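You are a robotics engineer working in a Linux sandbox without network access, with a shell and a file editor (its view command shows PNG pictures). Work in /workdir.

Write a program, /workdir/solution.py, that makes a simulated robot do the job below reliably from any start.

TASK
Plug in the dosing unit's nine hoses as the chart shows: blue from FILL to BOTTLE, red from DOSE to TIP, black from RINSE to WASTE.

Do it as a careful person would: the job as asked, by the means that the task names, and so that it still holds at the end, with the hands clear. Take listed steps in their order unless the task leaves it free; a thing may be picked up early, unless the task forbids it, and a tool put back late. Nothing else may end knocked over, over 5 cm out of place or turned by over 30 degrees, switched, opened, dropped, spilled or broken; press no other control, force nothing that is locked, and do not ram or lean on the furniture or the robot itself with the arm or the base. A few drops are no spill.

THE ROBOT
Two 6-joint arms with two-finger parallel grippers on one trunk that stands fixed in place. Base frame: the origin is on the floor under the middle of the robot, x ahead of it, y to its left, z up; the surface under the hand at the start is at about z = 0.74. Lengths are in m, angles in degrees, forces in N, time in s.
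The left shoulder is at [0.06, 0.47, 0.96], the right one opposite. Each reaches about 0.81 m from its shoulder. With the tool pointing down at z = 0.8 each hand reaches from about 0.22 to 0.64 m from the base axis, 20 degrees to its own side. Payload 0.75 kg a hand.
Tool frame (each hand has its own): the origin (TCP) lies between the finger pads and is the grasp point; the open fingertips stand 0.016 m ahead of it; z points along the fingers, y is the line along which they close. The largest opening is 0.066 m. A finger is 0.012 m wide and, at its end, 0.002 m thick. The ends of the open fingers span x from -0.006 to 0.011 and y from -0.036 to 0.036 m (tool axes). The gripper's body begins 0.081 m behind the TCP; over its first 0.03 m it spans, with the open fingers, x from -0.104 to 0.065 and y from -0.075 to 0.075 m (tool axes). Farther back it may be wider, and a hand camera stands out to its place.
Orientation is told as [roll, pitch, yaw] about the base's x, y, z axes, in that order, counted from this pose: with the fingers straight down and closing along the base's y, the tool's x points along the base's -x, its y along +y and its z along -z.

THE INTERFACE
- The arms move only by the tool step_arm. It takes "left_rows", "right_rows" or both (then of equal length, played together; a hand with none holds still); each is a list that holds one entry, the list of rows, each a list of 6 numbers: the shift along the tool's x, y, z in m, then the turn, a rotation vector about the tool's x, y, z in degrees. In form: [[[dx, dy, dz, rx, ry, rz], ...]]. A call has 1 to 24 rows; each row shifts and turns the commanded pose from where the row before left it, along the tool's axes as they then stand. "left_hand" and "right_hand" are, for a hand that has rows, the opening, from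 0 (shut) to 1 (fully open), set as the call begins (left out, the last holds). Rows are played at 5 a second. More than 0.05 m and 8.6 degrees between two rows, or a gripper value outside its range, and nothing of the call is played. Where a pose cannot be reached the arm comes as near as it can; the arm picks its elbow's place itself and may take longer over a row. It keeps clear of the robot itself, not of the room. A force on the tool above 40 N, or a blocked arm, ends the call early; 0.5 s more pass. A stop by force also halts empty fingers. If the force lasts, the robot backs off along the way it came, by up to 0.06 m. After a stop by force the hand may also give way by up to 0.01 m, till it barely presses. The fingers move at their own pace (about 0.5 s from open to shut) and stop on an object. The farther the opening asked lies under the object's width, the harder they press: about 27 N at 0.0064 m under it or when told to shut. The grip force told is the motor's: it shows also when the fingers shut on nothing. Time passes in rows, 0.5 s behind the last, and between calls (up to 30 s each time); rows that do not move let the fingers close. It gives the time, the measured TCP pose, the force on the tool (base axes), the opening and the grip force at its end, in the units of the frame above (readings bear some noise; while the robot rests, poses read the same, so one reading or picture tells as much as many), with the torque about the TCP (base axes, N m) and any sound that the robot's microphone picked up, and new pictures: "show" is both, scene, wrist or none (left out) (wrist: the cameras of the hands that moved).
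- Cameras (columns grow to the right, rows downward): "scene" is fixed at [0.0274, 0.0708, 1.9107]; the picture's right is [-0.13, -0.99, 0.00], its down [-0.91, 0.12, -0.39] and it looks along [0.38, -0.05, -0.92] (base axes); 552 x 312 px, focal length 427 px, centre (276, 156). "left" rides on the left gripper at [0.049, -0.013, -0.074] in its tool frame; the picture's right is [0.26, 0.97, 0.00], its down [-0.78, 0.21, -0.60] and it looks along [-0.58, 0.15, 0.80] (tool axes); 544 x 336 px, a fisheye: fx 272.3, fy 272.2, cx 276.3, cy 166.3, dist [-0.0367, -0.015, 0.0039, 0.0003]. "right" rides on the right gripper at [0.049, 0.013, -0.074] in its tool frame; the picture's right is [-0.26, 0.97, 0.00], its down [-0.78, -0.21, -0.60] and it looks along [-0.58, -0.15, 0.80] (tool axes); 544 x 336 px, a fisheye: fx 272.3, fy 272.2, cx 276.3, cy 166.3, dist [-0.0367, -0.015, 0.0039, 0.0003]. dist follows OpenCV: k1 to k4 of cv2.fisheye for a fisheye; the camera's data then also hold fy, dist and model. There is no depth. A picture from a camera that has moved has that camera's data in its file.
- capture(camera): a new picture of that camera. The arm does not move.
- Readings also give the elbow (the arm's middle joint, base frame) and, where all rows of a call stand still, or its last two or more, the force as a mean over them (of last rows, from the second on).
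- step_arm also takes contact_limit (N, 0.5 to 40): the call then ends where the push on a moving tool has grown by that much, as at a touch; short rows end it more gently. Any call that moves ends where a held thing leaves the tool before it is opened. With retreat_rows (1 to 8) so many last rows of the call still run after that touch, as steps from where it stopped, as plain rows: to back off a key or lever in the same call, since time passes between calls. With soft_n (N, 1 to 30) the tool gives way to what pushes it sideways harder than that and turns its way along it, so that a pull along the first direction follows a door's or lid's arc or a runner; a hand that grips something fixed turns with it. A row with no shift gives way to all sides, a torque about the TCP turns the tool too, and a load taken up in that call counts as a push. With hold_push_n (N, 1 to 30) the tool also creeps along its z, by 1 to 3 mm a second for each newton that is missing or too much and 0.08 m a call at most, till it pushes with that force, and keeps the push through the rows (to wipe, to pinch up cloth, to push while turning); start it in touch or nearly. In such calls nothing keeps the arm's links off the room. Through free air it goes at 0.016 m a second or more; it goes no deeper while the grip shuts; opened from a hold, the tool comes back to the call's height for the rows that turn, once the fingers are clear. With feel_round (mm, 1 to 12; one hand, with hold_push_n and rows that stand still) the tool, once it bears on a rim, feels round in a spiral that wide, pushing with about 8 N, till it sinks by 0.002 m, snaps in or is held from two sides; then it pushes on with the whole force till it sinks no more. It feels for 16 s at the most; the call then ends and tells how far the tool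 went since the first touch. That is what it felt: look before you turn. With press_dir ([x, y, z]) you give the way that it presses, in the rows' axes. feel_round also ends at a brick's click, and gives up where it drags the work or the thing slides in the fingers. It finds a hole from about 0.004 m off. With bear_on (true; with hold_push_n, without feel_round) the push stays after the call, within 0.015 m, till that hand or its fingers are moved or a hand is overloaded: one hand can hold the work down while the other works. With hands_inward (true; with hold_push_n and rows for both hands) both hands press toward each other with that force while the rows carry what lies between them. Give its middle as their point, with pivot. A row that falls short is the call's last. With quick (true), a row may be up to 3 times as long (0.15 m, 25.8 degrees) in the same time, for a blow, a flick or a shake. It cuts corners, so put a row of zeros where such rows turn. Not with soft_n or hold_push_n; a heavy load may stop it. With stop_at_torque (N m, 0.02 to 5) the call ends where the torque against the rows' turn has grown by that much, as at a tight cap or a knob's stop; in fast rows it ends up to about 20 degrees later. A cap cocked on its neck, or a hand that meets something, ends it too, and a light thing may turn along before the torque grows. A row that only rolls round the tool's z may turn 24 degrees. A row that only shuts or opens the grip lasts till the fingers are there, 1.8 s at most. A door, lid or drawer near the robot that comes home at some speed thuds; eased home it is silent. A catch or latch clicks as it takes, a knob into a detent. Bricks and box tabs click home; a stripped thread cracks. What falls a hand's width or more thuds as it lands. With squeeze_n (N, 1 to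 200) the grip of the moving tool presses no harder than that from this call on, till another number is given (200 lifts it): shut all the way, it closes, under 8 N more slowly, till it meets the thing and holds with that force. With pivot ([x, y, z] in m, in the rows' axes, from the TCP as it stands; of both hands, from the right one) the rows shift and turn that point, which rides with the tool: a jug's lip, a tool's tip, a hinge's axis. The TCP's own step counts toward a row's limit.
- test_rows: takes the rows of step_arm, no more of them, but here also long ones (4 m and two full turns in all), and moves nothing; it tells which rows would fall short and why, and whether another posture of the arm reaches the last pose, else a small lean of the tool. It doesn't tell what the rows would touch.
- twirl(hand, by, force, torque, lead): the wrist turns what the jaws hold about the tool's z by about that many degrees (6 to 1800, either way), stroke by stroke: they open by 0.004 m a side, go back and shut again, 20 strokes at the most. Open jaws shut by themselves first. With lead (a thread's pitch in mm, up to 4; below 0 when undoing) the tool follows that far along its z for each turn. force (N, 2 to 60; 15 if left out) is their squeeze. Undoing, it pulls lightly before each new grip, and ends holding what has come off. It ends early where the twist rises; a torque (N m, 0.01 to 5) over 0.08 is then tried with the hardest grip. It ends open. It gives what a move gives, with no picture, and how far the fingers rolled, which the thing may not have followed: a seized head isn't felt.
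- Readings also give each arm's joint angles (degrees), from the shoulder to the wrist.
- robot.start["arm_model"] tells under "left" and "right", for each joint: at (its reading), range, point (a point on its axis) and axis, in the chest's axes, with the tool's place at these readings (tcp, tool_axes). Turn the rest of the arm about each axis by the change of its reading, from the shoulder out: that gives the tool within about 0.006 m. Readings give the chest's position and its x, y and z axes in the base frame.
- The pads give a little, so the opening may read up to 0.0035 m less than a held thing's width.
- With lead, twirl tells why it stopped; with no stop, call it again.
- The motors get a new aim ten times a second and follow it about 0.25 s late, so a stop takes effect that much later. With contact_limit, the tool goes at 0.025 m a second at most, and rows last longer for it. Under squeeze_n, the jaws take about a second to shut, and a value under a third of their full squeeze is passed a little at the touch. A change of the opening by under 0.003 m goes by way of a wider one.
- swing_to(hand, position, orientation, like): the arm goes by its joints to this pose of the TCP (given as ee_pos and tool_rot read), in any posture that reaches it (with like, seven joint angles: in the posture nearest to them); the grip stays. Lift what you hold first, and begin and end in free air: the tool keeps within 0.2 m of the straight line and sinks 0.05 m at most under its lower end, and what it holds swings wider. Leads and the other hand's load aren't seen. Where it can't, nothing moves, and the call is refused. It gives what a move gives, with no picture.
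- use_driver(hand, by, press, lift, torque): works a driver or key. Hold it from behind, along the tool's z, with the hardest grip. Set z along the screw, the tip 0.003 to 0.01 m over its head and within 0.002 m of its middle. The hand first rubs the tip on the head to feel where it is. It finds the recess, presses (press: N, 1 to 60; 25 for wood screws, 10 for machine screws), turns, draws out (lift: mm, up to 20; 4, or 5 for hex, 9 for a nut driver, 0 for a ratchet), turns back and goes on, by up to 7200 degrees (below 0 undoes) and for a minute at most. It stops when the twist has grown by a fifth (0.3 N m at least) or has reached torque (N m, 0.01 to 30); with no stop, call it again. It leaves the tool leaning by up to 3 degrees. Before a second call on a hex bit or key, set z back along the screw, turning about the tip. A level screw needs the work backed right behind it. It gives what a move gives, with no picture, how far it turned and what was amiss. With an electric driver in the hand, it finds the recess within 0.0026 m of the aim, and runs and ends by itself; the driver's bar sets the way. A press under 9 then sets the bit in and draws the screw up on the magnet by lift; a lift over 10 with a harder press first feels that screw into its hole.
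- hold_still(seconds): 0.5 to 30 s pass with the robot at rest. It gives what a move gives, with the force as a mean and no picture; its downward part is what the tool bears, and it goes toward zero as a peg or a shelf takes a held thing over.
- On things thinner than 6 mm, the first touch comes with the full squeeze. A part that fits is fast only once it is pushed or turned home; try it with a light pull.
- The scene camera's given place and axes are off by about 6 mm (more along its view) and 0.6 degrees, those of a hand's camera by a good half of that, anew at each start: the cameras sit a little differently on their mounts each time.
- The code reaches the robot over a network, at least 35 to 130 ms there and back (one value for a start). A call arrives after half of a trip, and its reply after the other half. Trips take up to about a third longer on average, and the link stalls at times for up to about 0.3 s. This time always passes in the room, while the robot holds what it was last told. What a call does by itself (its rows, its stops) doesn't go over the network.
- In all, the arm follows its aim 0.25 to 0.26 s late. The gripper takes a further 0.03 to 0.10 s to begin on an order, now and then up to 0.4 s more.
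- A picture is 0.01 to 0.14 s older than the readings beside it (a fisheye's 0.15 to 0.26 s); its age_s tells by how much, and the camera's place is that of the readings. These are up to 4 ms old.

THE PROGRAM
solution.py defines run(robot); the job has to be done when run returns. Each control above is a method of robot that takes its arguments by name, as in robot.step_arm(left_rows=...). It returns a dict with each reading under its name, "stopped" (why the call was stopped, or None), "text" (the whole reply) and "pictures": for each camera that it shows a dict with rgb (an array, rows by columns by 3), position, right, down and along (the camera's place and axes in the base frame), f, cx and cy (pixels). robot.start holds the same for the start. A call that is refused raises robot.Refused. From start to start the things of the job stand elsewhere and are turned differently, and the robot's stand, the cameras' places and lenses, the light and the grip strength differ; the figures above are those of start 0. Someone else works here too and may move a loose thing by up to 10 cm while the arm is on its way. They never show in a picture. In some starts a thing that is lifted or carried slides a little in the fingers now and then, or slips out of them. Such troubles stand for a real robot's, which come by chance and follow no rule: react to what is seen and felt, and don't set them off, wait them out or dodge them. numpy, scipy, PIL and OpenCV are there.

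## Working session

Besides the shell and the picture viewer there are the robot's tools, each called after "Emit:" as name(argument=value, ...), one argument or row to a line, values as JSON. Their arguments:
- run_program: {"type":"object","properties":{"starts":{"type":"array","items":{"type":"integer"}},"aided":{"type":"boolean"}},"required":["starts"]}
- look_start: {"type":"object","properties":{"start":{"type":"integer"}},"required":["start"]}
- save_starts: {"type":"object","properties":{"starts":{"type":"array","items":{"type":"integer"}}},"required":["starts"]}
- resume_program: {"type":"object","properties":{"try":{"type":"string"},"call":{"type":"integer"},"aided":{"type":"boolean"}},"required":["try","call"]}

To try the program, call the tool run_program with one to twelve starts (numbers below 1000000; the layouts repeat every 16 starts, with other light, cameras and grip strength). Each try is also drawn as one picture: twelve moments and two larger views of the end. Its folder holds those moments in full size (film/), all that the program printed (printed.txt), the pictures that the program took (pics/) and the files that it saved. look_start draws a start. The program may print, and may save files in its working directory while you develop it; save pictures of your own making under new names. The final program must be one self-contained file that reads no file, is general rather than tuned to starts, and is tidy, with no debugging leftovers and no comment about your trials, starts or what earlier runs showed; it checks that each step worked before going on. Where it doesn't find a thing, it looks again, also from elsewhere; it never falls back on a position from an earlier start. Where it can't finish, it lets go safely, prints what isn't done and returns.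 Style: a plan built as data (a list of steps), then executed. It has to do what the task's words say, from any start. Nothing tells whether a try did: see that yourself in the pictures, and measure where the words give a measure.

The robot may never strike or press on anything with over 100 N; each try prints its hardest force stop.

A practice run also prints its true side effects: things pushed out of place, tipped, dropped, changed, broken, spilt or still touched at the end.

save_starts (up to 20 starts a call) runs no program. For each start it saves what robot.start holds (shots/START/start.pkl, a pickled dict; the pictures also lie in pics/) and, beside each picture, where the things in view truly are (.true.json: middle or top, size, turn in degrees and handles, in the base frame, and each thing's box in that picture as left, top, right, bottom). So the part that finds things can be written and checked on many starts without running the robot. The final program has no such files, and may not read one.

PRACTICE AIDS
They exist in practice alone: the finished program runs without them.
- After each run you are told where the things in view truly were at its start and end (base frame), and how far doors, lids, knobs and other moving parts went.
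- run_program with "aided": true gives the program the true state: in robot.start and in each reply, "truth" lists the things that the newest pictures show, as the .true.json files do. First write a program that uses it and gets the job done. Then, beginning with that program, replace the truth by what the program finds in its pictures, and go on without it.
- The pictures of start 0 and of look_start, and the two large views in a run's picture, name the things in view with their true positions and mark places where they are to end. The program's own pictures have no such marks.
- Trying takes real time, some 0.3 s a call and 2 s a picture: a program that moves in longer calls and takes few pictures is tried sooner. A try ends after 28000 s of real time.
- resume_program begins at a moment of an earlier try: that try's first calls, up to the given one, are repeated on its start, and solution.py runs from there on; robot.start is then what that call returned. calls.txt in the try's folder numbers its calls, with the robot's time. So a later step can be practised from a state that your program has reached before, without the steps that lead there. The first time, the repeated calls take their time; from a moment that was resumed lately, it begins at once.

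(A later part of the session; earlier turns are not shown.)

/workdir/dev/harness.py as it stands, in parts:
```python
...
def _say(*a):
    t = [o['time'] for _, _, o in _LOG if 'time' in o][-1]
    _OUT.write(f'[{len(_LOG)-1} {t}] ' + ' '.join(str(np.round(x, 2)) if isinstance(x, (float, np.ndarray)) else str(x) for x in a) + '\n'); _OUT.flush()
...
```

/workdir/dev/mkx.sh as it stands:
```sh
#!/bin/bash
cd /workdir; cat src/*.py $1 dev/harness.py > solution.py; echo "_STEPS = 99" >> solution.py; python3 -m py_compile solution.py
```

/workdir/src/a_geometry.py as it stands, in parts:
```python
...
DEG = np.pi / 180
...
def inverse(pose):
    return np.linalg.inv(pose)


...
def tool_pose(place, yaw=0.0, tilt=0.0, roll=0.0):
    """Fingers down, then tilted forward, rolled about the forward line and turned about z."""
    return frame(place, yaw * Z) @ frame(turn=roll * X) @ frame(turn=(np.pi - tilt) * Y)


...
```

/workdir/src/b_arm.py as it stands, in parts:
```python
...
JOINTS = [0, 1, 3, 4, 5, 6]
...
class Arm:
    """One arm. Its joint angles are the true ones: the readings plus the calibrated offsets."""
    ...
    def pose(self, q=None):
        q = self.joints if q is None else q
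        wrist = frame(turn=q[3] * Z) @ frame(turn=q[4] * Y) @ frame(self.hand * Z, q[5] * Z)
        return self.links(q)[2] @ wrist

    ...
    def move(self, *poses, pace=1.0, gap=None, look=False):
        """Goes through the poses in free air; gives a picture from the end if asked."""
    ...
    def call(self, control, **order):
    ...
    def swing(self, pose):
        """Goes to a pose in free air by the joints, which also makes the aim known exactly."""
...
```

```bash
cd /workdir && cat runs/012_start0/dbg.txt | sed 's/  */ /g' | awk -F'] \\[' '{print $2" | "$3" | "$5}' | cut -c1-140
```

```text
 |  | 
-0.15 -0.25 -0.7 -0. 0. 0.15 |  0.1 0.1 0.2 -0.5 0.2 0.5 | -5.6 9.8 1.7]
-0.15 -0.25 -0.7 -0. 0. 0.3  |  0.1 0.1 0.1 -0.5 0.2 0.5 | -4.5 6.6 0.7]
-0.15 -0.25 -0.7 -0. 0. 0.45 |  0.1 0.2 0.1 -0.5 0.1 0.5 | -3.2 5.3 1.8]
-0.15 -0.25 -0.7 -0. 0. 0.6  |  0.1 0.2 0.1 -0.5 0.1 0.6 | -3.1 8.6 0.5]
-0.15 -0.25 -0.7 -0. 0. 0.75 |  0. 0.4 -0.3 -0.4 0.4 0.6 | -5.2 10.1 0.5]
-0.15 -0.25 -0.7 -0. 0. 0.9  |  0. 0.4 -0.3 -0.4 0.4 0.6 | -4.7 8.9 -0.5]
-0.15 -0.25 -0.7 -0. 0. 1.05 |  0. 0.4 -0.3 -0.4 0. 1.3 |  1.3 -3.8 2.2]
-0.15 -0.25 -0.7 -0. 0. 1.2  | -0.1 0.4 -0.3 0. 0. 1.  | -1.8 3.3 0.6]
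-0.15 -0.25 -0.7 -0. 0. 1.35 | -0.1 0.4 -0.3 0. 0. 1.  | -1.5 3. -0.1]
-0.15 -0.25 -0.7 -0. 0. 1.5  | -0.1 0.4 -0.3 -0.1 0.5 1.4 | -4.7 8.7 -0.4]
-0.15 -0.25 -0.7 -0. 0. 1.35 | -0.1 0.4 -0.3 -0.1 0.5 1.4 | -4.8 7.8 0.4]
-0.15 -0.25 -0.7 -0. 0. 1.2  | -0.1 0.4 -0.3 -0.1 0.5 1.4 | -3.9 7.2 1.3]
-0.15 -0.25 -0.7 -0. 0. 1.05 | -0.1 0.4 -0.4 -0.1 0.5 1.4 | -4. 7.4 0.3]
-0.15 -0.25 -0.7 -0. 0. 0.9  | -0.1 0.4 -0.4 -0.1 0.5 1.4 | -3.4 5.9 1.2]
-0.15 -0.25 -0.7 -0. 0. 0.75 | -0.1 0.5 -0.2 -0.1 -0.2 0.7 |  2.6 -4.9 1.2]
-0.15 -0.25 -0.7 -0. 0. 0.6  | -0.1 0.5 -0.2 -0.1 -0.2 0.7 |  2.2 -3.7 0.9]
-0.15 -0.25 -0.7 -0. 0. 0.45 | -0.1 0.5 -0.1 -0.1 -0.2 0.7 |  1.5 -3.3 0.7]
-0.15 -0.25 -0.7 -0. 0. 0.3  | -0.1 0.5 -0.1 -0.1 -0.2 0.6 |  2.3 -4.8 1.8]
-0.15 -0.25 -0.7 -0. 0. 0.15 | -0.1 0.5 -0.1 -0.2 0. 0.5 | -1.8 3.7 -0.1]
-0.15 -0.25 -0.7 -0. 0. 0.  | -0.1 0.5 -0.1 -0.2 0.1 0.5 | -3.4 6.7 -0.4]
 |  | 
-0.15 -0.25 -0.7 -0. 0.12 0.  | -0.1 0.5 -0.1 -0.2 0.1 0.5 |  1.8 -1.4 -0.1]
-0.15 -0.25 -0.7 -0. 0.24 0.  | -0.1 0.5 -0.1 -0.2 0.1 0.5 |  0. -1.9 1.4]
-0.15 -0.25 -0.7 -0. 0.36 0.  | -0.1 0.5 0. -0.2 0. 0.4 |  3.2 -5.7 0.2]
-0.15 -0.25 -0.7 -0. 0.48 0.  | -0.1 0.5 0. -0.2 0. 0.4 |  3.2 -4.9 1.2]
-0.15 -0.25 -0.7 -0. 0.6 0.  | -0.1 0.5 -0.2 -0.2 1. 0.1 | -5. 8.2 -0.5]
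-0.15 -0.25 -0.7 -0. 0.72 0.  | -0.1 0.5 -0.2 -0.2 0.9 0.1 | -1.9 3. 0.8]
-0.15 -0.25 -0.7 -0. 0.84 0.  | -0.1 0.5 -0.2 -0.2 0.8 0.1 | -0.1 0.1 0.6]
-0.15 -0.25 -0.7 -0. 0.96 0.  | -0.1 0.5 -0.2 -0.2 0.8 0.1 |  0. -0.3 1.3]
-0.15 -0.25 -0.7 -0. 1.08 0.  | -0.1 0.5 0. -0.2 0.6 0.1 |  3.6 -4.8 0.8]
-0.15 -0.25 -0.7 -0. 1.2 0.  | -0.1 0.5 -0.4 -0.2 1.5 0.3 | -3.7 6.4 0.5]
-0.15 -0.25 -0.7 -0. 1.32 0.  | -0.1 0.5 -0.2 -0.2 1.2 0.2 |  1.6 -4. 1.2]
-0.15 -0.25 -0.7 -0. 1.44 0.  | -0.1 0.5 0.3 -0.2 1. 0.2 |  3.6 -5.4 0.8]
-0.15 -0.25 -0.7 -0. 1.32 0.  | -0.1 0.5 0.3 -0.2 1. 0.2 |  1.2 -3.3 0.2]
-0.15 -0.25 -0.7 -0. 1.2 0.  | -0.1 0.5 0.3 -0.2 1. 0.2 |  2.4 -2.7 0. ]
-0.15 -0.25 -0.7 -0. 1.08 0.  | -0.1 0.5 0.3 -0.2 0.9 0.2 | -3.6 7.1 -0.4]
-0.15 -0.25 -0.7 -0. 0.96 0.  | -0.1 0.5 0.2 -0.2 1.1 0.2 | -4.8 6.9 -0.8]
-0.15 -0.25 -0.7 -0. 0.84 0.  | -0.1 0.5 -0.2 -0.2 1.2 0.2 | -4.4 8.2 -0.7]
-0.15 -0.25 -0.7 -0. 0.72 0.  | -0.1 0.5 -0.2 -0.2 0.8 0.2 |  1. -3. 1.3]
-0.15 -0.25 -0.7 -0. 0.6 0.  | -0.1 0.5 -0.2 -0.2 0.8 0.2 | -2.3 2.6 0.4]
-0.15 -0.25 -0.7 -0. 0.48 0.  | -0.1 0.5 -0.2 -0.2 0.8 0.2 | -2.3 3.4 0.1]
-0.15 -0.25 -0.7 -0. 0.36 0.  | -0.1 0.5 -0.2 -0.2 0.4 0.2 |  1.2 -3.7 0.9]
-0.15 -0.25 -0.7 -0. 0.24 0.  | -0.1 0.5 -0.2 -0.2 0.4 0.1 | -1.1 3. 0.4]
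-0.15 -0.25 -0.7 -0. 0.12 0.  | -0.1 0.5 -0.2 -0.2 0.4 0.1 | -2.1 2.8 0.7]
-0.15 -0.25 -0.7 -0. 0. 0.  | -0.1 0.6 -0.2 -0.2 0.5 0.1 | -5.9 8.6 0.2]
 |  | 
-0.07 -0.25 -0.7 -0. 0. 0.  | -0.1 0.6 -0.4 -0.2 0.5 0.1 | -3.2 4.9 0.6]
 0.01 -0.25 -0.7 -0. 0. 0.  | -0.1 0.6 -0.4 -0.2 0.5 0.2 | -4.2 7.7 -0.2]
 0.09 -0.25 -0.7 -0. 0. 0.  | -0.1 0.6 -0.5 -0.2 0.6 0.2 | -4.5 7.6 0.1]
 0.17 -0.25 -0.7 -0. 0. 0.  |  0. 0.6 -0.5 -0.2 0.6 0.2 | -4.9 7.3 0.6]
 0.25 -0.25 -0.7 -0. 0. 0.  |  0.1 0.6 -0.5 -0.2 0.6 0.4 | -1.6 1.4 0.4]
 0.33 -0.25 -0.7 -0. 0. 0.  |  0.1 0.6 -0.2 -0.2 -0.1 -0.1 |  1.3 -4.8 1.1]
 0.41 -0.25 -0.7 -0. 0. 0.  |  0.2 0.6 -0.2 -0.2 -0.1 0.1 |  0.7 -1.7 1.1]
 0.49 -0.25 -0.7 -0. 0. 0.  |  0.3 0.6 -0.1 -0.2 -0.1 0.2 | -0.8 0.2 1. ]
 0.57 -0.25 -0.7 -0. 0. 0.  |  0.4 0.6 -0.1 -0.2 0. 0.  | -2.3 3.6 -1.3]
 0.65 -0.25 -0.7 -0. 0. 0.  |  0.5 0.6 -0.2 -0.2 0. 0.1 | -1.7 0.6 -0.2]
 0.57 -0.25 -0.7 -0. 0. 0.  |  0.5 0.6 -0.2 -0.2 0. 0.1 | -0.7 0.1 0.6]
 0.49 -0.25 -0.7 -0. 0. 0.  |  0.5 0.6 -0.2 -0.2 0. 0.1 | -1.1 2.4 0.3]
 0.41 -0.25 -0.7 -0. 0. 0.  |  0.5 0.6 -0.2 -0.2 0. 0.1 |  1.8 -2.2 0.7]
 0.33 -0.25 -0.7 -0. 0. 0.  |  0.5 0.6 -0.2 -0.2 0. 0.1 | -1.5 4. -0.7]
 0.25 -0.25 -0.7 -0. 0. 0.  |  0.3 0.6 -0.2 -0.1 0. -0.1 | -1.3 4.2 -0.6]
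 0.17 -0.25 -0.7 -0. 0. 0.  |  0.3 0.6 -0.2 -0.1 0.1 0.  |  1.5 -4.2 0.5]
 0.09 -0.25 -0.7 -0. 0. 0.  |  0.3 0.6 -0.2 -0.1 0. 0.  |  1.7 -3.9 0.9]
 0.01 -0.25 -0.7 -0. 0. 0.  |  0.1 0.6 -0.2 -0.1 0. 0.  |  0.8 -2.4 -0.1]
-0.07 -0.25 -0.7 -0. 0. 0.  |  0. 0.6 -0.1 -0.1 0. 0.  | -2.3 3.9 0.4]
-0.15 -0.25 -0.7 -0. 0. 0.  |  0. 0.6 -0.2 -0.1 0. -0.1 |  1.6 -1.6 0.7]
 |  | 
-0.15 -0.25 -0.85 -0. 0. 0.  |  0. 0.6 -0.3 -0.1 0.3 -0.1 | -4.3 7.5 -1.5]
-0.15 -0.25 -1. -0. 0. 0.  |  0. 0.6 -0.3 -0.1 0.3 -0.1 | -3.8 6.8 -0.8]
-0.15 -0.25 -1.15 -0. 0. 0.  | -0.1 0.6 -0.3 -0.1 0. -0.1 |  0. 0.2 -0.9]
-0.15 -0.25 -1.3 -0. 0. 0.  | -0.1 0.6 -0.3 -0.1 0. 0.  | -1.3 3.4 -1.1]
-0.15 -0.25 -1.45 -0. 0. 0.  | -0.1 0.6 -0.6 -0.1 0.1 0.2 | -3.6 7.2 -1.1]
-0.15 -0.25 -1.6 -0. 0. 0.  | -0.1 0.6 -0.7 -0.2 0.2 0.2 | -4. 7.6 -1.1]
-0.15 -0.25 -1.75 -0. 0. 0.  | -0.1 0.6 -0.9 -0.1 0.2 0.  | -3.5 6.4 -1.1]
-0.15 -0.25 -1.9 -0. 0. 0.  | -0.1 0.6 -1.4 -0.1 0.3 0.  | -4.3 9.4 -1.6]
-0.15 -0.25 -2.05 -0. 0. 0.  | -0.1 0.6 -1.6 -0.1 0.5 0.  | -4.8 8.8 -0.4]
-0.15 -0.25 -2.2 -0. 0. 0.  | -0.1 0.7 -1.7 -0.4 0.4 0.4 | -1.5 4.2 0.5]
-0.15 -0.25 -2.35 -0. 0. 0.  | -0.1 0.7 -1.7 -0.2 0. 0.2 | -2.1 4. -0.2]
-0.15 -0.25 -2.5 -0. 0. 0.  | -0.1 0.7 -1.7 -0.2 0. 0.2 | -1.4 3.8 -0.4]
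-0.15 -0.25 -2.65 -0. 0. 0.  | -0.1 0.7 -2.3 -0.2 0.3 0.2 | -4.7 9.5 -0.9]
-0.15 -0.25 -2.8 -0. 0. 0.  | -0.1 0.7 -2.3 -0.2 0.1 0.2 | -3.5 3.3 0.6]
-0.15 -0.25 -2.65 -0. 0. 0.  | -0.1 0.7 -2.3 -0.2 0.1 0.2 |  0.4 -1.2 0.4]
-0.15 -0.25 -2.5 -0. 0. 0.  | -0.1 0.7 -2.3 -0.2 0.1 0.2 |  0.5 -1.7 1.3]
-0.15 -0.25 -2.35 -0. 0. 0.  | -0.1 0.7 -1.8 -0.1 -0.3 0.  |  3.2 -5.1 1.5]
-0.15 -0.25 -2.2 -0. 0. 0.  | -0.1 0.7 -2.1 -0.1 0.6 0.  | -5.8 9.7 0.5]
-0.15 -0.25 -2.05 -0. 0. 0.  | -0.1 0.7 -2.1 -0.1 0.6 0.  | -4.5 5.6 0.9]
-0.15 -0.25 -1.9 -0. 0. 0.  | -0.1 0.7 -2.1 -0.1 0.5 0.  | -0.2 -1.4 2.3]
-0.15 -0.25 -1.75 -0. 0. 0.  | -0.1 0.7 -1.7 -0.1 0.1 0.  |  2.4 -4.1 2.1]
-0.15 -0.25 -1.6 -0. 0. 0.  | -0.1 0.7 -1.4 -0.1 -0.1 0.  |  2.7 -4.6 1.6]
-0.15 -0.25 -1.45 -0. 0. 0.  | -0.1 0.7 -1.2 -0.1 0.5 0.  | -5.4 8.1 -0.7]
-0.15 -0.25 -1.3 -0. 0. 0.  | -0.1 0.7 -1.2 -0.1 0.5 0.  | -1.2 1.9 0.5]
-0.15 -0.25 -1.15 -0. 0. 0.  | -0.1 0.7 -1.2 -0.1 0.2 0.  |  2.5 -4.9 1.5]
-0.15 -0.25 -1. -0. 0. 0.  | -0.1 0.7 -0.6 -0.1 -0.2 -0.1 |  3.7 -4.5 2.1]
-0.15 -0.25 -0.85 -0. 0. 0.  | -0.1 0.7 0. -0.1 -0.6 -0.2 |  1.4 -1.8 -0.2]
-0.15 -0.25 -0.7 -0. 0. 0.  | -0.1 0.7 0. -0.1 -0.5 -0.2 |  1.9 -2.9 -0.2]
 |  | 
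-0.15 -0.05 -0.7 -0. 0. 0.  | -0.1 0.7 0. 0. -0.1 0.  | -2. 5.7 0.8]
-0.15 0.15 -0.7 -0. 0. 0.  | -0.1 0.7 0. 0. -0.1 -0.2 | -0.6 1.6 1.6]
-0.15 0.35 -0.7 -0. 0. 0.  | -0.1 0.8 -0.1 -0.1 0.2 0.3 | -5.8 10.1 0.1]
-0.15 0.55 -0.7 -0. 0. 0.  | -0.1 0.9 -0.1 -0.2 0.1 0.3 | -2.4 3.7 2.1]
-0.15 0.75 -0.7 -0. 0. 0.  | -0.1 1. 0.1 -0.2 -0.4 0.3 | -2.3 4.2 1.4]
-0.15 0.95 -0.7 -0. 0. 0.  | -0.1 1.1 0.1 -0.2 -0.3 0.3 | -1.2 -0.1 2.7]
-0.15 1.15 -0.7 -0. 0. 0.  | -0.1 1.2 0.3 -0.2 -0.4 0.3 |  0.7 -2. 3.1]
-0.15 1.35 -0.7 -0. 0. 0.  | -0.1 1.4 0.3 -0.1 -0.4 0.3 | -2.5 4.1 2.1]
-0.15 1.55 -0.7 -0. 0. 0.  | -0.1 1.6 0.3 -0.1 -0.5 0.3 | -1.7 4. 1.4]
-0.15 1.75 -0.7 -0. 0. 0.  | -0.1 1.8 0.4 -0.1 -0.6 0.3 | -0.8 0.8 1.9]
-0.15 1.95 -0.7 -0. 0. 0.  | -0.1 1.9 0.4 -0.1 -0.7 0.3 |  0.6 -0.7 3.2]
-0.15 2.15 -0.7 -0. 0. 0.  | -0.1 2.6 0. -0.1 0.3 0.2 | -5.5 9.1 -0.1]
-0.15 2.35 -0.7 -0. 0. 0.  | -0.1 2.6 0.1 0. -0.3 0.  | -3.7 5.5 1.6]
-0.15 2.55 -0.7 -0. 0. 0.  | -0.1 2.8 0.1 0. -0.2 0.  |  1. -0.9 2.7]
-0.15 2.35 -0.7 -0. 0. 0.  | -0.1 2.8 0.1 0. -0.1 0.  | -4.8 7.7 0.5]
-0.15 2.15 -0.7 -0. 0. 0.  | -0.1 2.8 0. 0. 0.2 0.  | -5.2 9.6 0.3]
-0.15 1.95 -0.7 -0. 0. 0.  | -0.1 2.8 -0.3 -0.1 0.2 0.  | 0.2 0.7 1.7]
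-0.15 1.75 -0.7 -0. 0. 0.  | -0.1 2.8 -0.3 -0.1 0.2 0.  | -1.5 0.3 0.2]
-0.15 1.55 -0.7 -0. 0. 0.  | -0.1 2.8 -0.4 -0.1 0.4 0.  | -0.3 -0.8 -0.4]
-0.15 1.35 -0.7 -0. 0. 0.  | -0.1 2.8 -0.3 -0.1 0.1 0.1 |  0. -0.1 -1.8]
-0.15 1.15 -0.7 -0. 0. 0.  | -0.1 2.8 -0.3 0. 0.1 0.  |  4.6 -8.5 -2.2]
-0.15 0.95 -0.7 -0. 0. 0.  | -0.1 2.8 -0.3 0. 0.1 0.  |  2.5 -4.4 -3. ]
-0.15 0.75 -0.7 -0. 0. 0.  | -0.1 2.7 -0.3 0. 0.1 0.  |  4.4 -7.9 -2.2]
-0.15 0.55 -0.7 -0. 0. 0.  | -0.1 2.7 -0.3 -0.1 0.5 0.  | -0.1 -0.7 -4. ]
-0.15 0.35 -0.7 -0. 0. 0.  | -0.1 2.5 -0.3 -0.1 0.2 0.2 |  5.4 -10.3 -2.4]
-0.15 0.15 -0.7 -0. 0. 0.  | -0.1 2.3 -0.3 -0.1 0.1 0.2 |  6.7 -10.5 -2.6]
-0.15 -0.05 -0.7 -0. 0. 0.  | -0.1 2.2 -0.3 -0.1 0. 0.2 |  6.6 -8.9 -3.4]
-0.15 -0.25 -0.7 -0. 0. 0.  | -0.1 2.1 -0.3 -0.1 0.2 0.2 |  1.6 -4.1 -4.8]
 |  | 
-0.15 -0.25 -0.7 -0. 0.12 0.  | -0.1 2. -0.3 -0.1 0.3 0.2 |  4. -6.9 -3.4]
-0.15 -0.25 -0.7 -0. 0.24 0.  | -0.1 1.9 -0.3 -0.1 0.3 0.2 |  7.1 -11.6 -3.8]
-0.15 -0.25 -0.7 -0. 0.36 0.  | -0.1 1.9 -0.3 -0.1 0.3 0.2 |  6.5 -12. -3.2]
-0.15 -0.25 -0.7 -0. 0.48 0.  | -0.1 1.8 -0.2 -0.1 0.3 0.2 |  7. -13.1 -2.5]
-0.15 -0.25 -0.7 -0. 0.6 0.  | -0.1 1.8 -0.1 -0.1 0.3 0.2 |  6.9 -12.2 -2.2]
-0.15 -0.25 -0.7 -0. 0.72 0.  | -0.1 1.7 -0.1 -0.1 0.3 0.2 |  7.5 -12.3 -1.5]
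-0.15 -0.25 -0.7 -0. 0.84 0.  | -0.1 1.7 -0.1 -0.1 0.6 0.2 |  3.3 -5.4 -3. ]
-0.15 -0.25 -0.7 -0. 0.96 0.  | -0.1 1.7 -0.1 -0.1 0.6 0.2 |  3. -5. -3.5]
-0.15 -0.25 -0.7 -0. 0.84 0.  | -0.1 1.7 -0.1 0. 0.6 0.2 |  3. -4.4 -3. ]
-0.15 -0.25 -0.7 -0. 0.72 0.  | -0.1 1.6 -0.1 0. 0.6 0.2 |  3.1 -5.1 -4.2]
-0.15 -0.25 -0.7 -0. 0.6 0.  | -0.1 1.6 -0.1 -0.1 0.6 0.2 |  3.5 -4.7 -2. ]
-0.15 -0.25 -0.7 -0. 0.48 0.  | -0.1 1.6 -0.2 -0.1 0.8 0.2 | -0.5 2.3 -3.4]
-0.15 -0.25 -0.7 -0. 0.36 0.  | -0.1 1.6 -0.2 -0.1 0.8 0.2 | -0.9 0.9 -3.2]
-0.15 -0.25 -0.7 -0. 0.24 0.  | -0.1 1.6 -0.3 -0.1 0.8 0.2 | -1.6 2.5 -2.8]
-0.15 -0.25 -0.7 -0. 0.12 0.  | -0.1 1.5 -0.3 -0.4 0.4 0.2 |  3. -4.7 -2.4]
-0.15 -0.25 -0.7 -0. 0. 0.  | -0.1 1.5 -0.3 -0.4 0.3 0.2 |  3.2 -4. -2.7]
 |  | 
-0.15 -0.25 -0.85 -0. 0. 0.  | -0.1 1.5 -0.3 -0.1 -0.1 0.  |  5.5 -9.3 -1.3]
-0.15 -0.25 -1. -0. 0. 0.  | -0.1 1.5 -0.3 -0.1 -0.1 0.  |  0.3 -1.1 -2.3]
-0.15 -0.25 -1.15 -0. 0. 0.  | -0.1 1.5 -0.5 -0.1 0.2 0.  | -1.1 3.1 -2.6]
-0.15 -0.25 -1.3 -0. 0. 0.  | -0.1 1.5 -1. -0.1 0.6 0.  | -2.1 4. -2.2]
-0.15 -0.25 -1.45 -0. 0. 0.  | -0.1 1.4 -1.1 -0.2 0.5 0.3 |  0.8 -4.3 -2.4]
-0.15 -0.25 -1.6 -0. 0. 0.  | -0.1 1.4 -1.4 -0.2 0.5 0.3 | -1.9 3.7 -2.8]
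-0.15 -0.25 -1.75 -0. 0. 0.  | -0.1 1.4 -1.4 -0.2 0.3 0.3 |  0.8 -1.1 -2.2]
-0.15 -0.25 -1.9 -0. 0. 0.  | -0.1 1.4 -1.4 -0.2 0.2 0.3 |  1.5 -4.7 -1.3]
-0.15 -0.25 -2.05 -0. 0. 0.  | -0.1 1.4 -1.4 -0.2 0.2 0.3 |  0. -0.8 -1.4]
-0.15 -0.25 -2.2 -0. 0. 0.  | -0.1 1.4 -1.6 -0.3 0.3 0.3 | -1. 1. -2.]
-0.15 -0.25 -2.05 -0. 0. 0.  | -0.1 1.4 -1.6 -0.3 0.1 0.3 |  4.6 -6.6 -1.5]
-0.15 -0.25 -1.9 -0. 0. 0.  | -0.1 1.3 -1.3 -0.3 -0.3 0.3 |  5.7 -9.9 -0.9]
-0.15 -0.25 -1.75 -0. 0. 0.  | -0.1 1.3 -1.1 -0.3 -0.5 0.3 |  5.7 -9.4 -0.9]
-0.15 -0.25 -1.6 -0. 0. 0.  | -0.1 1.3 -1.1 -0.3 0.2 0.3 |  0.4 -0.5 -1.4]
-0.15 -0.25 -1.45 -0. 0. 0.  | -0.1 1.3 -1. -0.1 0. 0.1 |  6.2 -9.3 -1.1]
-0.15 -0.25 -1.3 -0. 0. 0.  | -0.1 1.3 -0.6 -0.1 -0.4 0.  |  5.9 -9.2 -1.1]
-0.15 -0.25 -1.15 -0. 0. 0.  | -0.1 1.3 -0.6 -0.3 -0.2 0.  |  1.8 -4.1 -2.8]
-0.15 -0.25 -1. -0. 0. 0.  | -0.1 1.3 -0.5 -0.3 -0.2 0.  |  4.4 -9.2 -2.4]
-0.15 -0.25 -0.85 -0. 0. 0.  | -0.1 1.2 -0.6 -0.3 0.4 0.  | -3.1 4.8 -1.6]
-0.15 -0.25 -0.7 -0. 0. 0.  | -0.1 1.2 -0.6 -0.3 0.4 0.  |  2.7 -5.6 0.2]
 |  | 
```

```bash
cd /workdir && cat > dev/x5.py <<'E'

def run(robot):
    arm = Arm(robot, "left")
    arm.swing(tool_pose([0.34, 0.44, 1.08]))
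    arm.move(tool_pose([0.34, 0.1, 0.98]), gap=0.02)
    for q0 in np.radians([[-59.8, 44.0, 62.0, 14.0, 54.0, -70.0], [-45, 20, 108, 22, 38, -62]]):
        arm.move(arm.pose(q0))
        P0 = arm.pose(q0)
        def seq(name, rows, n, **k):
            _say("==", name)
            for _ in range(n):
                arm.call(robot.step_arm, left_rows=[rows], **k)
                raw = np.radians(arm.reply["left_joint angles"])[JOINTS] * arm.senses
                d = arm.pose() @ inverse(P0)
                _say((raw - q0) / DEG, (arm.pose()[:3, 3] - P0[:3, 3]) * 1000, Rotation.from_matrix(d[:3, :3]).as_rotvec() / DEG, arm.force)
        z = [0.0] * 6
        seq("zero", [z], 8)
        seq("tiny", [[0, 0, 0, 0, 0, 0.01], [0, 0, 0, 0, 0, -0.01]], 8)
        seq("j6 2", [[0, 0, 0, 0, 0, 2], [0, 0, 0, 0, 0, -2]], 12)
        seq("j6 8", [[0, 0, 0, 0, 0, 8], [0, 0, 0, 0, 0, -8]], 8)
        seq("x 5", [[0.005, 0, 0, 0, 0, 0], [-0.005, 0, 0, 0, 0, 0]], 10)
        seq("x 20", [[0.02, 0, -0.01, 0, 0, 0], z, z, [-0.005, 0, 0.0025, 0, 0, 0], [-0.005, 0, 0.0025, 0, 0, 0], [-0.005, 0, 0.0025, 0, 0, 0], [-0.005, 0, 0.0025, 0, 0, 0]], 8)
        seq("zero", [z], 4)
E
dev/mkx.sh dev/x5.py
```

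```text
(no output)
```

Emit:
run_program(
  starts=[0],
)

```text
start 0: the program ran to its end; ended at 142 s after 120 calls; force stops 0; side effects: none; picture: runs/013_start0/film.png
truly, at the start (base frame, m): blue hose middle [0.473, 0.152, 0.743]; blue hose plug middle [0.358, 0.118, 0.746], turned -178.0 degrees; blue hose plug middle [0.589, 0.186, 0.746], turned -144.0 degrees; blue hose middle [0.474, -0.379, 0.743]; blue hose plug middle [0.358, -0.349, 0.746], turned 132.0 degrees; blue hose plug middle [0.589, -0.415, 0.746], turned 164.0 degrees; blue hose middle [0.488, 0.309, 0.744]; blue hose plug middle [0.37, 0.285, 0.746], turned -137.0 degrees; blue hose plug middle [0.607, 0.322, 0.746], turned 175.0 degrees; red hose middle [0.355, -0.51, 0.743]; red hose plug middle [0.236, -0.531, 0.746], turned -177.0 degrees; red hose plug middle [0.473, -0.49, 0.746], turned -159.0 degrees; red hose middle [0.493, 0.313, 0.743]; red hose plug middle [0.396, 0.384, 0.746], turned 147.0 degrees; red hose plug middle [0.588, 0.239, 0.746], turned 163.0 degrees; red hose middle [0.457, -0.31, 0.743]
truly, at the end (base frame, m): blue hose middle [0.473, 0.152, 0.743]; blue hose plug middle [0.358, 0.118, 0.746], turned -178.0 degrees; blue hose plug middle [0.589, 0.186, 0.746], turned -144.0 degrees; blue hose middle [0.474, -0.379, 0.743]; blue hose plug middle [0.358, -0.349, 0.746], turned 132.0 degrees; blue hose plug middle [0.589, -0.415, 0.746], turned 164.0 degrees; blue hose middle [0.488, 0.309, 0.744]; blue hose plug middle [0.37, 0.285, 0.746], turned -137.0 degrees; blue hose plug middle [0.607, 0.322, 0.746], turned 175.0 degrees; red hose middle [0.355, -0.51, 0.743]; red hose plug middle [0.236, -0.531, 0.746], turned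 -177.0 degrees; red hose plug middle [0.473, -0.49, 0.746], turned -159.0 degrees; red hose middle [0.493, 0.313, 0.743]; red hose plug middle [0.396, 0.384, 0.746], turned 147.0 degrees; red hose plug middle [0.588, 0.239, 0.746], turned 163.0 degrees; red hose middle [0.457, -0.31, 0.743]
```

```bash
cd /workdir && cat runs/013_start0/dbg.txt | sed 's/^\[[0-9]* [0-9.]*\] //; s/  */ /g; s/\[ /[/g'
```

```text
== zero
[0. 0.1 0. -0.4 -0.2 -0.2] [-1.02 -0.85 -1.05] [-0.36 0.32 0.28] [-5.7 9.4 0.8]
[0. 0.1 0. -0.4 -0.2 -0.2] [-0.92 -0.95 -1.05] [-0.36 0.32 0.28] [-3.8 9.6 1.1]
[0. 0.1 0. -0.4 -0.2 -0.2] [-0.92 -1.05 -0.95] [-0.36 0.32 0.28] [-4.1 8.1 0.3]
[0. 0.1 0. -0.4 -0.2 -0.2] [-0.62 -1.05 -0.85] [-0.36 0.32 0.28] [-5.1 6.9 0.7]
[0. 0.1 -0.1 -0.4 -0.2 -0.2] [-0.62 -1.15 -0.85] [-0.36 0.32 0.28] [-4.3 7.7 1.7]
[0. 0.1 -0.1 -0.4 -0.2 -0.2] [-0.62 -1.25 -0.85] [-0.36 0.32 0.28] [-4.1 7. 0.3]
[0. 0.2 -0.1 -0.4 -0.2 -0.2] [-0.62 -1.35 -0.85] [-0.46 0.3 0.25] [-3.3 6.4 0.1]
[0. 0.2 -0.1 -0.4 -0.2 -0.2] [-0.52 -1.45 -0.85] [-0.46 0.3 0.25] [-3.1 6.5 0.4]
== tiny
[0. 0.2 -0.1 -0.4 -0.3 -0.2] [-0.72 -1.75 -1.15] [-0.46 0.3 0.25] [-3.2 7. 0.7]
[0. 0.2 -0.2 -0.4 -0.3 -0.2] [-0.62 -2.05 -1.15] [-0.54 0.19 0.32] [-1.7 3.9 2.5]
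[0. 0.3 -0.3 -0.4 -0.3 -0.2] [-0.42 -2.35 -0.85] [-0.63 0.18 0.28] [-5.5 10.2 0.1]
[0. 0.3 -0.3 -0.4 -0.3 -0.2] [-0.32 -2.45 -0.85] [-0.63 0.18 0.28] [-5.7 9.2 -0.3]
[0. 0.3 -0.3 -0.4 -0.3 -0.2] [-0.32 -2.55 -0.85] [-0.63 0.18 0.28] [-5.5 8.1 0.6]
[0. 0.3 -0.4 -0.4 -0.3 -0.2] [-0.32 -2.65 -1.05] [-0.63 0.18 0.28] [-5.1 8.2 -0.2]
[0. 0.4 -0.4 -0.4 -0.3 -0.2] [-0.32 -2.65 -1.05] [-0.63 0.18 0.28] [-3.8 8.6 0. ]
[0. 0.4 -0.4 -0.4 -0.3 -0.2] [-0.22 -2.75 -1.15] [-0.63 0.18 0.28] [-0.5 3.2 1.5]
== j6 2
[0. 0.4 -0.3 -0.3 -0.7 0.2] [0.38 -3.55 -1.35] [-0.6 -0.11 -0.22] [0.9 -0.8 1.1]
[0. 0.4 -0.3 -0.3 -0.4 0.2] [-0.12 -2.55 -1.75] [-0.42 0.01 -0.15] [0.5 -1. 1.3]
[0. 0.4 -0.3 -0.3 -0.3 0.2] [-0.32 -2.35 -1.95] [-0.34 0.12 -0.12] [0.8 -1.1 1.8]
[0. 0.4 -0.3 -0.3 -0.3 0.4] [-0.62 -2.35 -2.35] [-0.15 0.14 -0.25] [-5.5 8.3 -0.6]
[0. 0.4 -0.3 -0.3 -0.7 0.2] [-0.12 -3.25 -2.25] [-0.61 -0.01 -0.22] [2.6 -4. 2.2]
[0. 0.4 -0.2 -0.3 -0.5 0.5] [-0.52 -2.55 -2.85] [-0.23 0.03 -0.49] [-5.3 8.8 -0.1]
[-0.1 0.4 -0.3 -0.1 -0.3 0. ] [-0.32 -2.25 -2.65] [-0.22 -0.07 -0.09] [-2.2 4.2 0.3]
[-0.1 0.5 -0.4 -0.2 -0.4 0.4] [-0.42 -3.05 -2.05] [-0.22 -0.07 -0.39] [-5.2 10.5 -0.9]
[-0.1 0.6 -0.7 -0.3 0. 0.5] [-0.42 -2.95 -1.85] [-0.05 0.05 -0.42] [-4.9 10.8 0.8]
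[-0.1 0.6 -0.7 -0.4 -0.2 0.2] [-0.32 -3.75 -1.65] [-0.43 0.11 -0.25] [-3. 3.5 0.9]
[-0.1 0.6 -0.5 -0.4 -0.5 0.4] [-0.62 -3.95 -2.95] [-0.43 0.11 -0.35] [1.5 -4. 1.5]
[-0.1 0.6 -0.6 -0.2 0. 0.1] [-0.32 -2.45 -2.95] [-0.06 0.15 -0.02] [-4.8 10.3 -0.8]
== j6 8
[-0.1 0.6 -0.6 -0.2 -0.4 0. ] [0.28 -3.65 -2.35] [-0.41 -0.09 -0.05] [-0.7 1.5 -0.1]
[-0.1 0.6 -0.5 -0.2 -0.1 0. ] [-0.52 -2.75 -3.25] [-0.15 0.14 -0.05] [-4.2 7.6 -0.2]
[-0.1 0.6 -0.4 -0.3 -0.7 0. ] [-0.52 -3.75 -3.45] [-0.52 -0. -0.18] [0.6 -2. 0.2]
[-0.1 0.6 -0.4 -0.2 -0.6 0.3] [-0.42 -3.45 -3.65] [-0.32 -0.08 -0.42] [0.8 -3.1 0.6]
[-0.1 0.6 -0.4 0. -0.4 0.1] [-0.22 -2.35 -4.15] [-0.13 -0.06 -0.25] [1.5 -2. 1.3]
[-0.1 0.6 -0.3 -0.1 -0.4 0.2] [-0.72 -2.25 -4.65] [-0.14 0.04 -0.25] [-5.1 8.6 -0.6]
[-0.1 0.6 -0.3 -0.3 -0.5 0.2] [-0.72 -2.85 -4.55] [-0.25 0.13 -0.18] [-3. 4.6 0.4]
[-0.1 0.6 -0.3 -0.2 -0.5 0.3] [-0.42 -3.05 -4.45] [-0.22 -0.07 -0.39] [1.2 -2.4 0.8]
== x 5
[-0.3 0.6 0. -0.2 -0.6 -0.2] [-2.82 -3.25 -6.35] [-0.16 0.24 -0.15] [-5.3 6.8 -0.9]
[-0.3 0.7 0. -0.2 -0.6 -0.2] [-2.72 -3.25 -6.25] [-0.16 0.24 -0.15] [-2.6 5.6 -0.6]
[-0.2 0.7 0. -0.2 -0.7 0. ] [-1.92 -2.95 -6.15] [-0.15 0.14 -0.25] [-2.5 4.6 -1. ]
[-0.2 0.7 0. -0.2 -0.7 -0.2] [-1.92 -2.75 -6.35] [-0.16 0.24 -0.05] [-4.7 7.4 -0.1]
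[-0.2 0.7 0. -0.2 -0.7 -0.1] [-2.42 -3.15 -6.25] [-0.16 0.24 -0.15] [-3. 4.2 -0.6]
[-0.2 0.7 0. -0.2 -0.7 -0.1] [-2.32 -3.15 -6.15] [-0.16 0.24 -0.15] [-3.5 5.2 -1.3]
[-0.2 0.7 0.1 -0.2 -0.7 -0.1] [-2.42 -2.85 -6.75] [-0.16 0.24 -0.15] [-3.9 5.2 -1.7]
[-0.2 0.7 0. -0.2 -0.7 -0.1] [-2.42 -2.95 -6.65] [-0.16 0.24 -0.15] [-2.3 4.8 -0.7]
[-0.2 0.7 -0.1 -0.2 -0.7 -0.1] [-2.22 -3.25 -6.05] [-0.25 0.13 -0.18] [-4.4 7.1 -1.2]
[-0.3 0.7 0. -0.2 -0.7 -0.2] [-2.52 -3.25 -6.25] [-0.26 0.23 -0.18] [-4.9 6.8 -0.6]
== x 20
[-0.2 0.2 0.1 -0.1 -0.7 -0.2] [-2.22 -3.15 -1.65] [-0.52 -0. -0.18] [-5.6 10.2 0.6]
[-0.2 0.1 0.2 -0.2 -0.7 -0.2] [-2.12 -2.75 -1.25] [-0.52 -0. -0.18] [-5.9 10.7 0.7]
[-0.2 0. 0.3 -0.2 -0.7 -0.1] [-1.92 -2.25 -0.95] [-0.52 -0. -0.18] [-6.7 10.3 -0.4]
[-0.3 0.2 0. -0.2 -0.6 -0.2] [-2.02 -3.55 -1.15] [-0.52 -0. -0.18] [-5.7 10.1 -0.3]
[-0.2 0.5 -0.5 -0.2 -0.4 0. ] [-0.62 -3.95 -1.95] [-0.52 -0. -0.18] [-6.3 10.1 0.5]
[-0.2 -0.1 0.5 -0.1 -0.8 -0.2] [-2.42 -2.05 -1.55] [-0.52 -0. -0.18] [-6.2 10.2 0.8]
[-0.2 0.1 0.3 -0.1 -0.8 -0.2] [-2.12 -2.85 -1.75] [-0.52 -0. -0.18] [-5.4 10.4 -0.1]
[-0.3 0.4 -0.4 -0.2 -0.4 -0.1] [-1.52 -3.95 -1.45] [-0.52 -0. -0.18] [-6.3 9.6 0.3]
== zero
[-0.3 0.4 -0.4 -0.2 -0.4 -0.1] [-1.52 -4.05 -1.55] [-0.52 -0. -0.18] [-5.6 10.2 0.1]
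[-0.3 0.4 -0.5 -0.2 -0.4 -0.1] [-1.42 -4.15 -1.55] [-0.52 -0. -0.08] [-5.6 8.8 0.9]
[-0.2 0.5 -0.5 -0.2 -0.4 -0.1] [-1.32 -4.25 -1.45] [-0.52 -0. -0.08] [-4.9 8.2 0.4]
[-0.2 0.5 -0.5 -0.2 -0.4 -0.1] [-1.32 -4.25 -1.45] [-0.52 -0. -0.08] [-5.2 8.1 0.3]
== zero
[0. 0. 0.1 -0.3 -0.2 0.3] [-0.6 -0.24 -0.97] [-0.05 0.07 -0.14] [5.9 -6.2 -3.4]
[0. 0. 0.1 -0.3 -0.2 0.3] [-0.6 -0.14 -0.87] [-0.05 0.07 -0.14] [5.1 -5.3 -3.6]
[0. 0. 0.1 -0.3 -0.2 0.3] [-0.6 -0.14 -0.77] [-0.05 0.07 -0.14] [5.2 -6. -2.3]
[0. 0. 0.2 -0.2 -0.2 0.3] [-0.6 -0.04 -0.77] [-0.14 0.07 -0.18] [5.2 -5.3 -2.8]
[0. 0. 0.2 -0.2 -0.2 0.3] [-0.7 0.06 -0.67] [-0.14 0.07 -0.18] [4.7 -5.3 -3.1]
[0. -0.1 0.2 -0.2 -0.2 0.3] [-0.7 0.06 -0.57] [-0.14 0.07 -0.18] [5.6 -4.9 -3.9]
[0. -0.1 0.2 -0.2 -0.2 0.3] [-0.7 0.06 -0.47] [-0.14 0.07 -0.18] [3.7 -4.4 -2.6]
[0. -0.1 0.2 -0.2 -0.2 0.3] [-0.7 0.16 -0.47] [-0.14 0.07 -0.18] [3.5 -4.7 -2.2]
== tiny
[0.1 -0.1 0.2 -0.2 -0.2 0.3] [-0.7 0.16 -0.37] [-0.14 0.07 -0.18] [4. -4.6 -2.7]
[0.1 -0.1 0.2 -0.2 -0.2 0.3] [-0.7 0.26 -0.27] [-0.14 0.07 -0.08] [4. -5.1 -2.9]
[0.1 -0.2 0.3 -0.2 -0.2 0.4] [-0.7 0.26 -0.17] [-0.14 0.07 -0.18] [2.1 -3.3 -2.7]
[0.1 -0.2 0.2 -0.2 -0.2 0.5] [-0.4 0.46 -0.07] [-0.05 -0.03 -0.24] [0.6 -0.3 -2.6]
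[0.1 -0.2 0.2 -0.2 -0.2 0.5] [-0.2 0.46 0.23] [-0.14 -0.03 -0.28] [1.4 -1.3 -2.4]
[0.1 -0.2 0.2 -0.2 -0.2 0.5] [-0.1 0.46 0.43] [-0.14 -0.03 -0.28] [1.7 -1.7 -2.6]
[0.1 -0.2 0.2 -0.2 -0.2 0.5] [0. 0.36 0.63] [-0.14 -0.03 -0.28] [0.6 -2.3 -3. ]
[0.1 -0.2 0.2 -0.2 -0.2 0.5] [0.1 0.36 0.73] [-0.14 -0.03 -0.28] [-0.1 -0.6 -2.6]
== j6 2
[0.1 -0.2 0.2 0.1 -0.4 0.2] [0.6 0.26 1.33] [-0.22 -0.34 -0.11] [4.7 -4.2 -1. ]
[0.1 -0.3 0.2 0.3 -0.1 0.5] [0.7 1.16 1.23] [0.24 -0.22 -0.44] [0.9 -0.3 -3.3]
[0.1 -0.3 0.2 0.3 -0.3 0.2] [1. 0.86 1.63] [-0.04 -0.43 -0.24] [4.1 -3.9 -1.9]
[0.1 -0.3 0.2 0.1 -0.1 0.2] [0.5 1.16 1.53] [-0.04 -0.23 -0.14] [0.9 -1.2 -2.6]
[0.1 -0.3 0.2 0.5 -0.2 -0.1] [1.4 1.26 1.83] [0.06 -0.53 -0.11] [2.4 -2.5 -2.6]
[0.1 -0.3 0.3 0.4 -0.5 0. ] [0.8 0.66 1.53] [-0.13 -0.43 -0.18] [5.8 -4.5 -2.2]
[0.1 -0.3 0.3 0.3 -0.3 -0.1] [0.3 1.06 1.43] [-0.13 -0.33 0.02] [2.6 -2.7 -1.8]
[0.1 -0.4 0.3 0. -0.1 0.7] [-0.4 1.46 1.13] [0.14 -0.13 -0.47] [0.2 -0.6 -1.3]
[0.1 -0.4 0.3 0.1 -0.2 0.4] [0.1 1.26 1.53] [0.05 -0.23 -0.41] [1.1 -2. -1.8]
[0.1 -0.4 0.3 0.1 -0.1 0.5] [0. 1.36 1.53] [0.05 -0.23 -0.41] [-1.4 1.7 -1.6]
[0.1 -0.4 0.3 0.2 -0.4 0.3] [0.9 0.36 2.03] [-0.22 -0.44 -0.41] [2.4 -3.2 -1.3]
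[0.1 -0.4 0.3 0.5 -0.3 -0.2] [0.9 1.36 2.23] [-0.12 -0.53 0.02] [2.9 -2.6 -0.4]
== j6 8
[0.1 -0.4 0.3 0.4 -0.2 0.2] [0.6 1.46 2.23] [0.06 -0.43 -0.31] [-0.3 0.4 -1.4]
[0.1 -0.4 0.3 0.3 -0.5 0.4] [1.1 0.16 2.43] [-0.22 -0.54 -0.61] [2.2 -2.4 -1.5]
[0.1 -0.4 0.3 0.2 -0.5 0.5] [0.8 0.06 2.33] [-0.22 -0.44 -0.51] [2.5 -3. -1.1]
[0.1 -0.4 0.3 0.1 -0.3 0.7] [0.6 0.66 2.33] [-0.04 -0.43 -0.64] [1.1 -2.1 -1.7]
[0.1 -0.5 0.3 0.3 -0.2 0.5] [0.6 1.16 2.53] [0.06 -0.43 -0.51] [1.1 -2. -1.1]
[0.1 -0.5 0.3 0.7 -0.2 -0.3] [1.3 1.56 2.93] [-0.03 -0.63 -0.04] [1.6 -1.3 -0.7]
[0.1 -0.5 0.3 0.2 -0.3 0.3] [0.8 0.76 2.73] [-0.13 -0.43 -0.38] [2.2 -1.4 -1.6]
[0.1 -0.5 0.3 0.3 -0.6 0.2] [1.2 -0.24 2.93] [-0.4 -0.64 -0.38] [4.5 -3.4 -2.1]
== x 5
[0.1 -0.5 0.7 0.6 -0.8 -0.1] [-0.1 1.06 1.13] [-0.22 -0.54 -0.41] [0.9 -1.9 -3.4]
[0. -0.5 0.8 0.6 -0.8 -0.3] [-0.6 0.76 1.03] [-0.22 -0.64 -0.31] [0.6 0.8 -3.3]
[0. -0.5 1.1 0.6 -0.9 -0.1] [-1.7 1.66 -0.27] [-0.13 -0.43 -0.48] [-0.2 0.5 -4. ]
[0. -0.5 1. 0.6 -0.8 -0.2] [-1.5 1.86 0.03] [-0.13 -0.43 -0.38] [-0.4 -0.6 -3.6]
[0. -0.6 1. 0.6 -0.9 -0.1] [-1.3 1.76 0.33] [-0.13 -0.43 -0.48] [-0.2 0. -3.2]
[0. -0.6 0.9 0.6 -0.8 -0.2] [-1.1 1.56 0.93] [-0.22 -0.54 -0.31] [-1.5 1.5 -2.5]
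[-0.1 -0.6 0.9 0.6 -0.8 -0.3] [-1.3 0.86 1.33] [-0.22 -0.54 -0.31] [0.4 -0.2 -3.6]
[0. -0.6 0.8 0.6 -0.8 -0.1] [-0.9 1.26 1.43] [-0.22 -0.54 -0.41] [-0.3 0.2 -2.5]
[0. -0.6 0.8 0.5 -0.8 -0.1] [-0.8 0.86 1.73] [-0.22 -0.54 -0.41] [-1.4 3.2 -3. ]
[0. -0.6 0.8 0.6 -0.8 -0.3] [-0.8 0.96 1.73] [-0.31 -0.64 -0.35] [-1.7 -0.2 -2. ]
== x 20
[-0.1 -1.4 0.9 0.6 -0.8 -0.2] [-0.7 -0.04 7.03] [-0.76 -1.05 -0.43] [-4.5 4. 0.6]
[0. -1.4 0.8 0.2 -0.5 0.1] [-0.8 0.06 7.53] [-0.77 -0.85 -0.33] [-5. 4.3 1.5]
[0.1 -1.2 0.6 0.2 -0.5 0.2] [0.5 0.26 6.93] [-0.68 -0.85 -0.29] [-5.3 3.6 0.4]
[0. -1.3 0.9 0.3 -0.7 0. ] [-0.5 0.36 6.43] [-0.77 -0.85 -0.33] [-4.9 4.5 -0.4]
[-0.1 -1.4 0.8 0.3 -0.6 0. ] [-0.8 -0.04 7.23] [-0.77 -0.85 -0.33] [-4.6 4.7 0.8]
[0. -1.3 0.6 0.2 -0.5 0.1] [-0.2 -0.44 7.83] [-0.77 -0.85 -0.33] [-4. 3.7 0.7]
[-0.2 -1.3 0.8 0.4 -0.5 -0.2] [-1.4 -0.44 6.53] [-0.68 -0.85 -0.29] [-4.3 4.5 -0.1]
[0.1 -1.3 0.7 0.2 -0.6 0.2] [-0.1 0.26 7.23] [-0.77 -0.85 -0.33] [-5.1 3.4 0.2]
== zero
[0.1 -1.2 0.6 0.2 -0.5 0.2] [0.3 0.36 7.03] [-0.68 -0.85 -0.29] [-5.4 4.4 0.8]
[0.1 -1.2 0.6 0.2 -0.5 0.2] [0.4 0.26 7.03] [-0.77 -0.85 -0.33] [-5.3 3.8 1.5]
[0.1 -1.2 0.6 0.2 -0.5 0.2] [0.5 0.16 7.03] [-0.77 -0.85 -0.33] [-4.1 4.3 1.1]
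[0.1 -1.2 0.5 0.2 -0.5 0.2] [0.6 0.16 7.03] [-0.77 -0.85 -0.33] [-3.6 3.3 1.6]
wall 136.19 cpu 0.87
```

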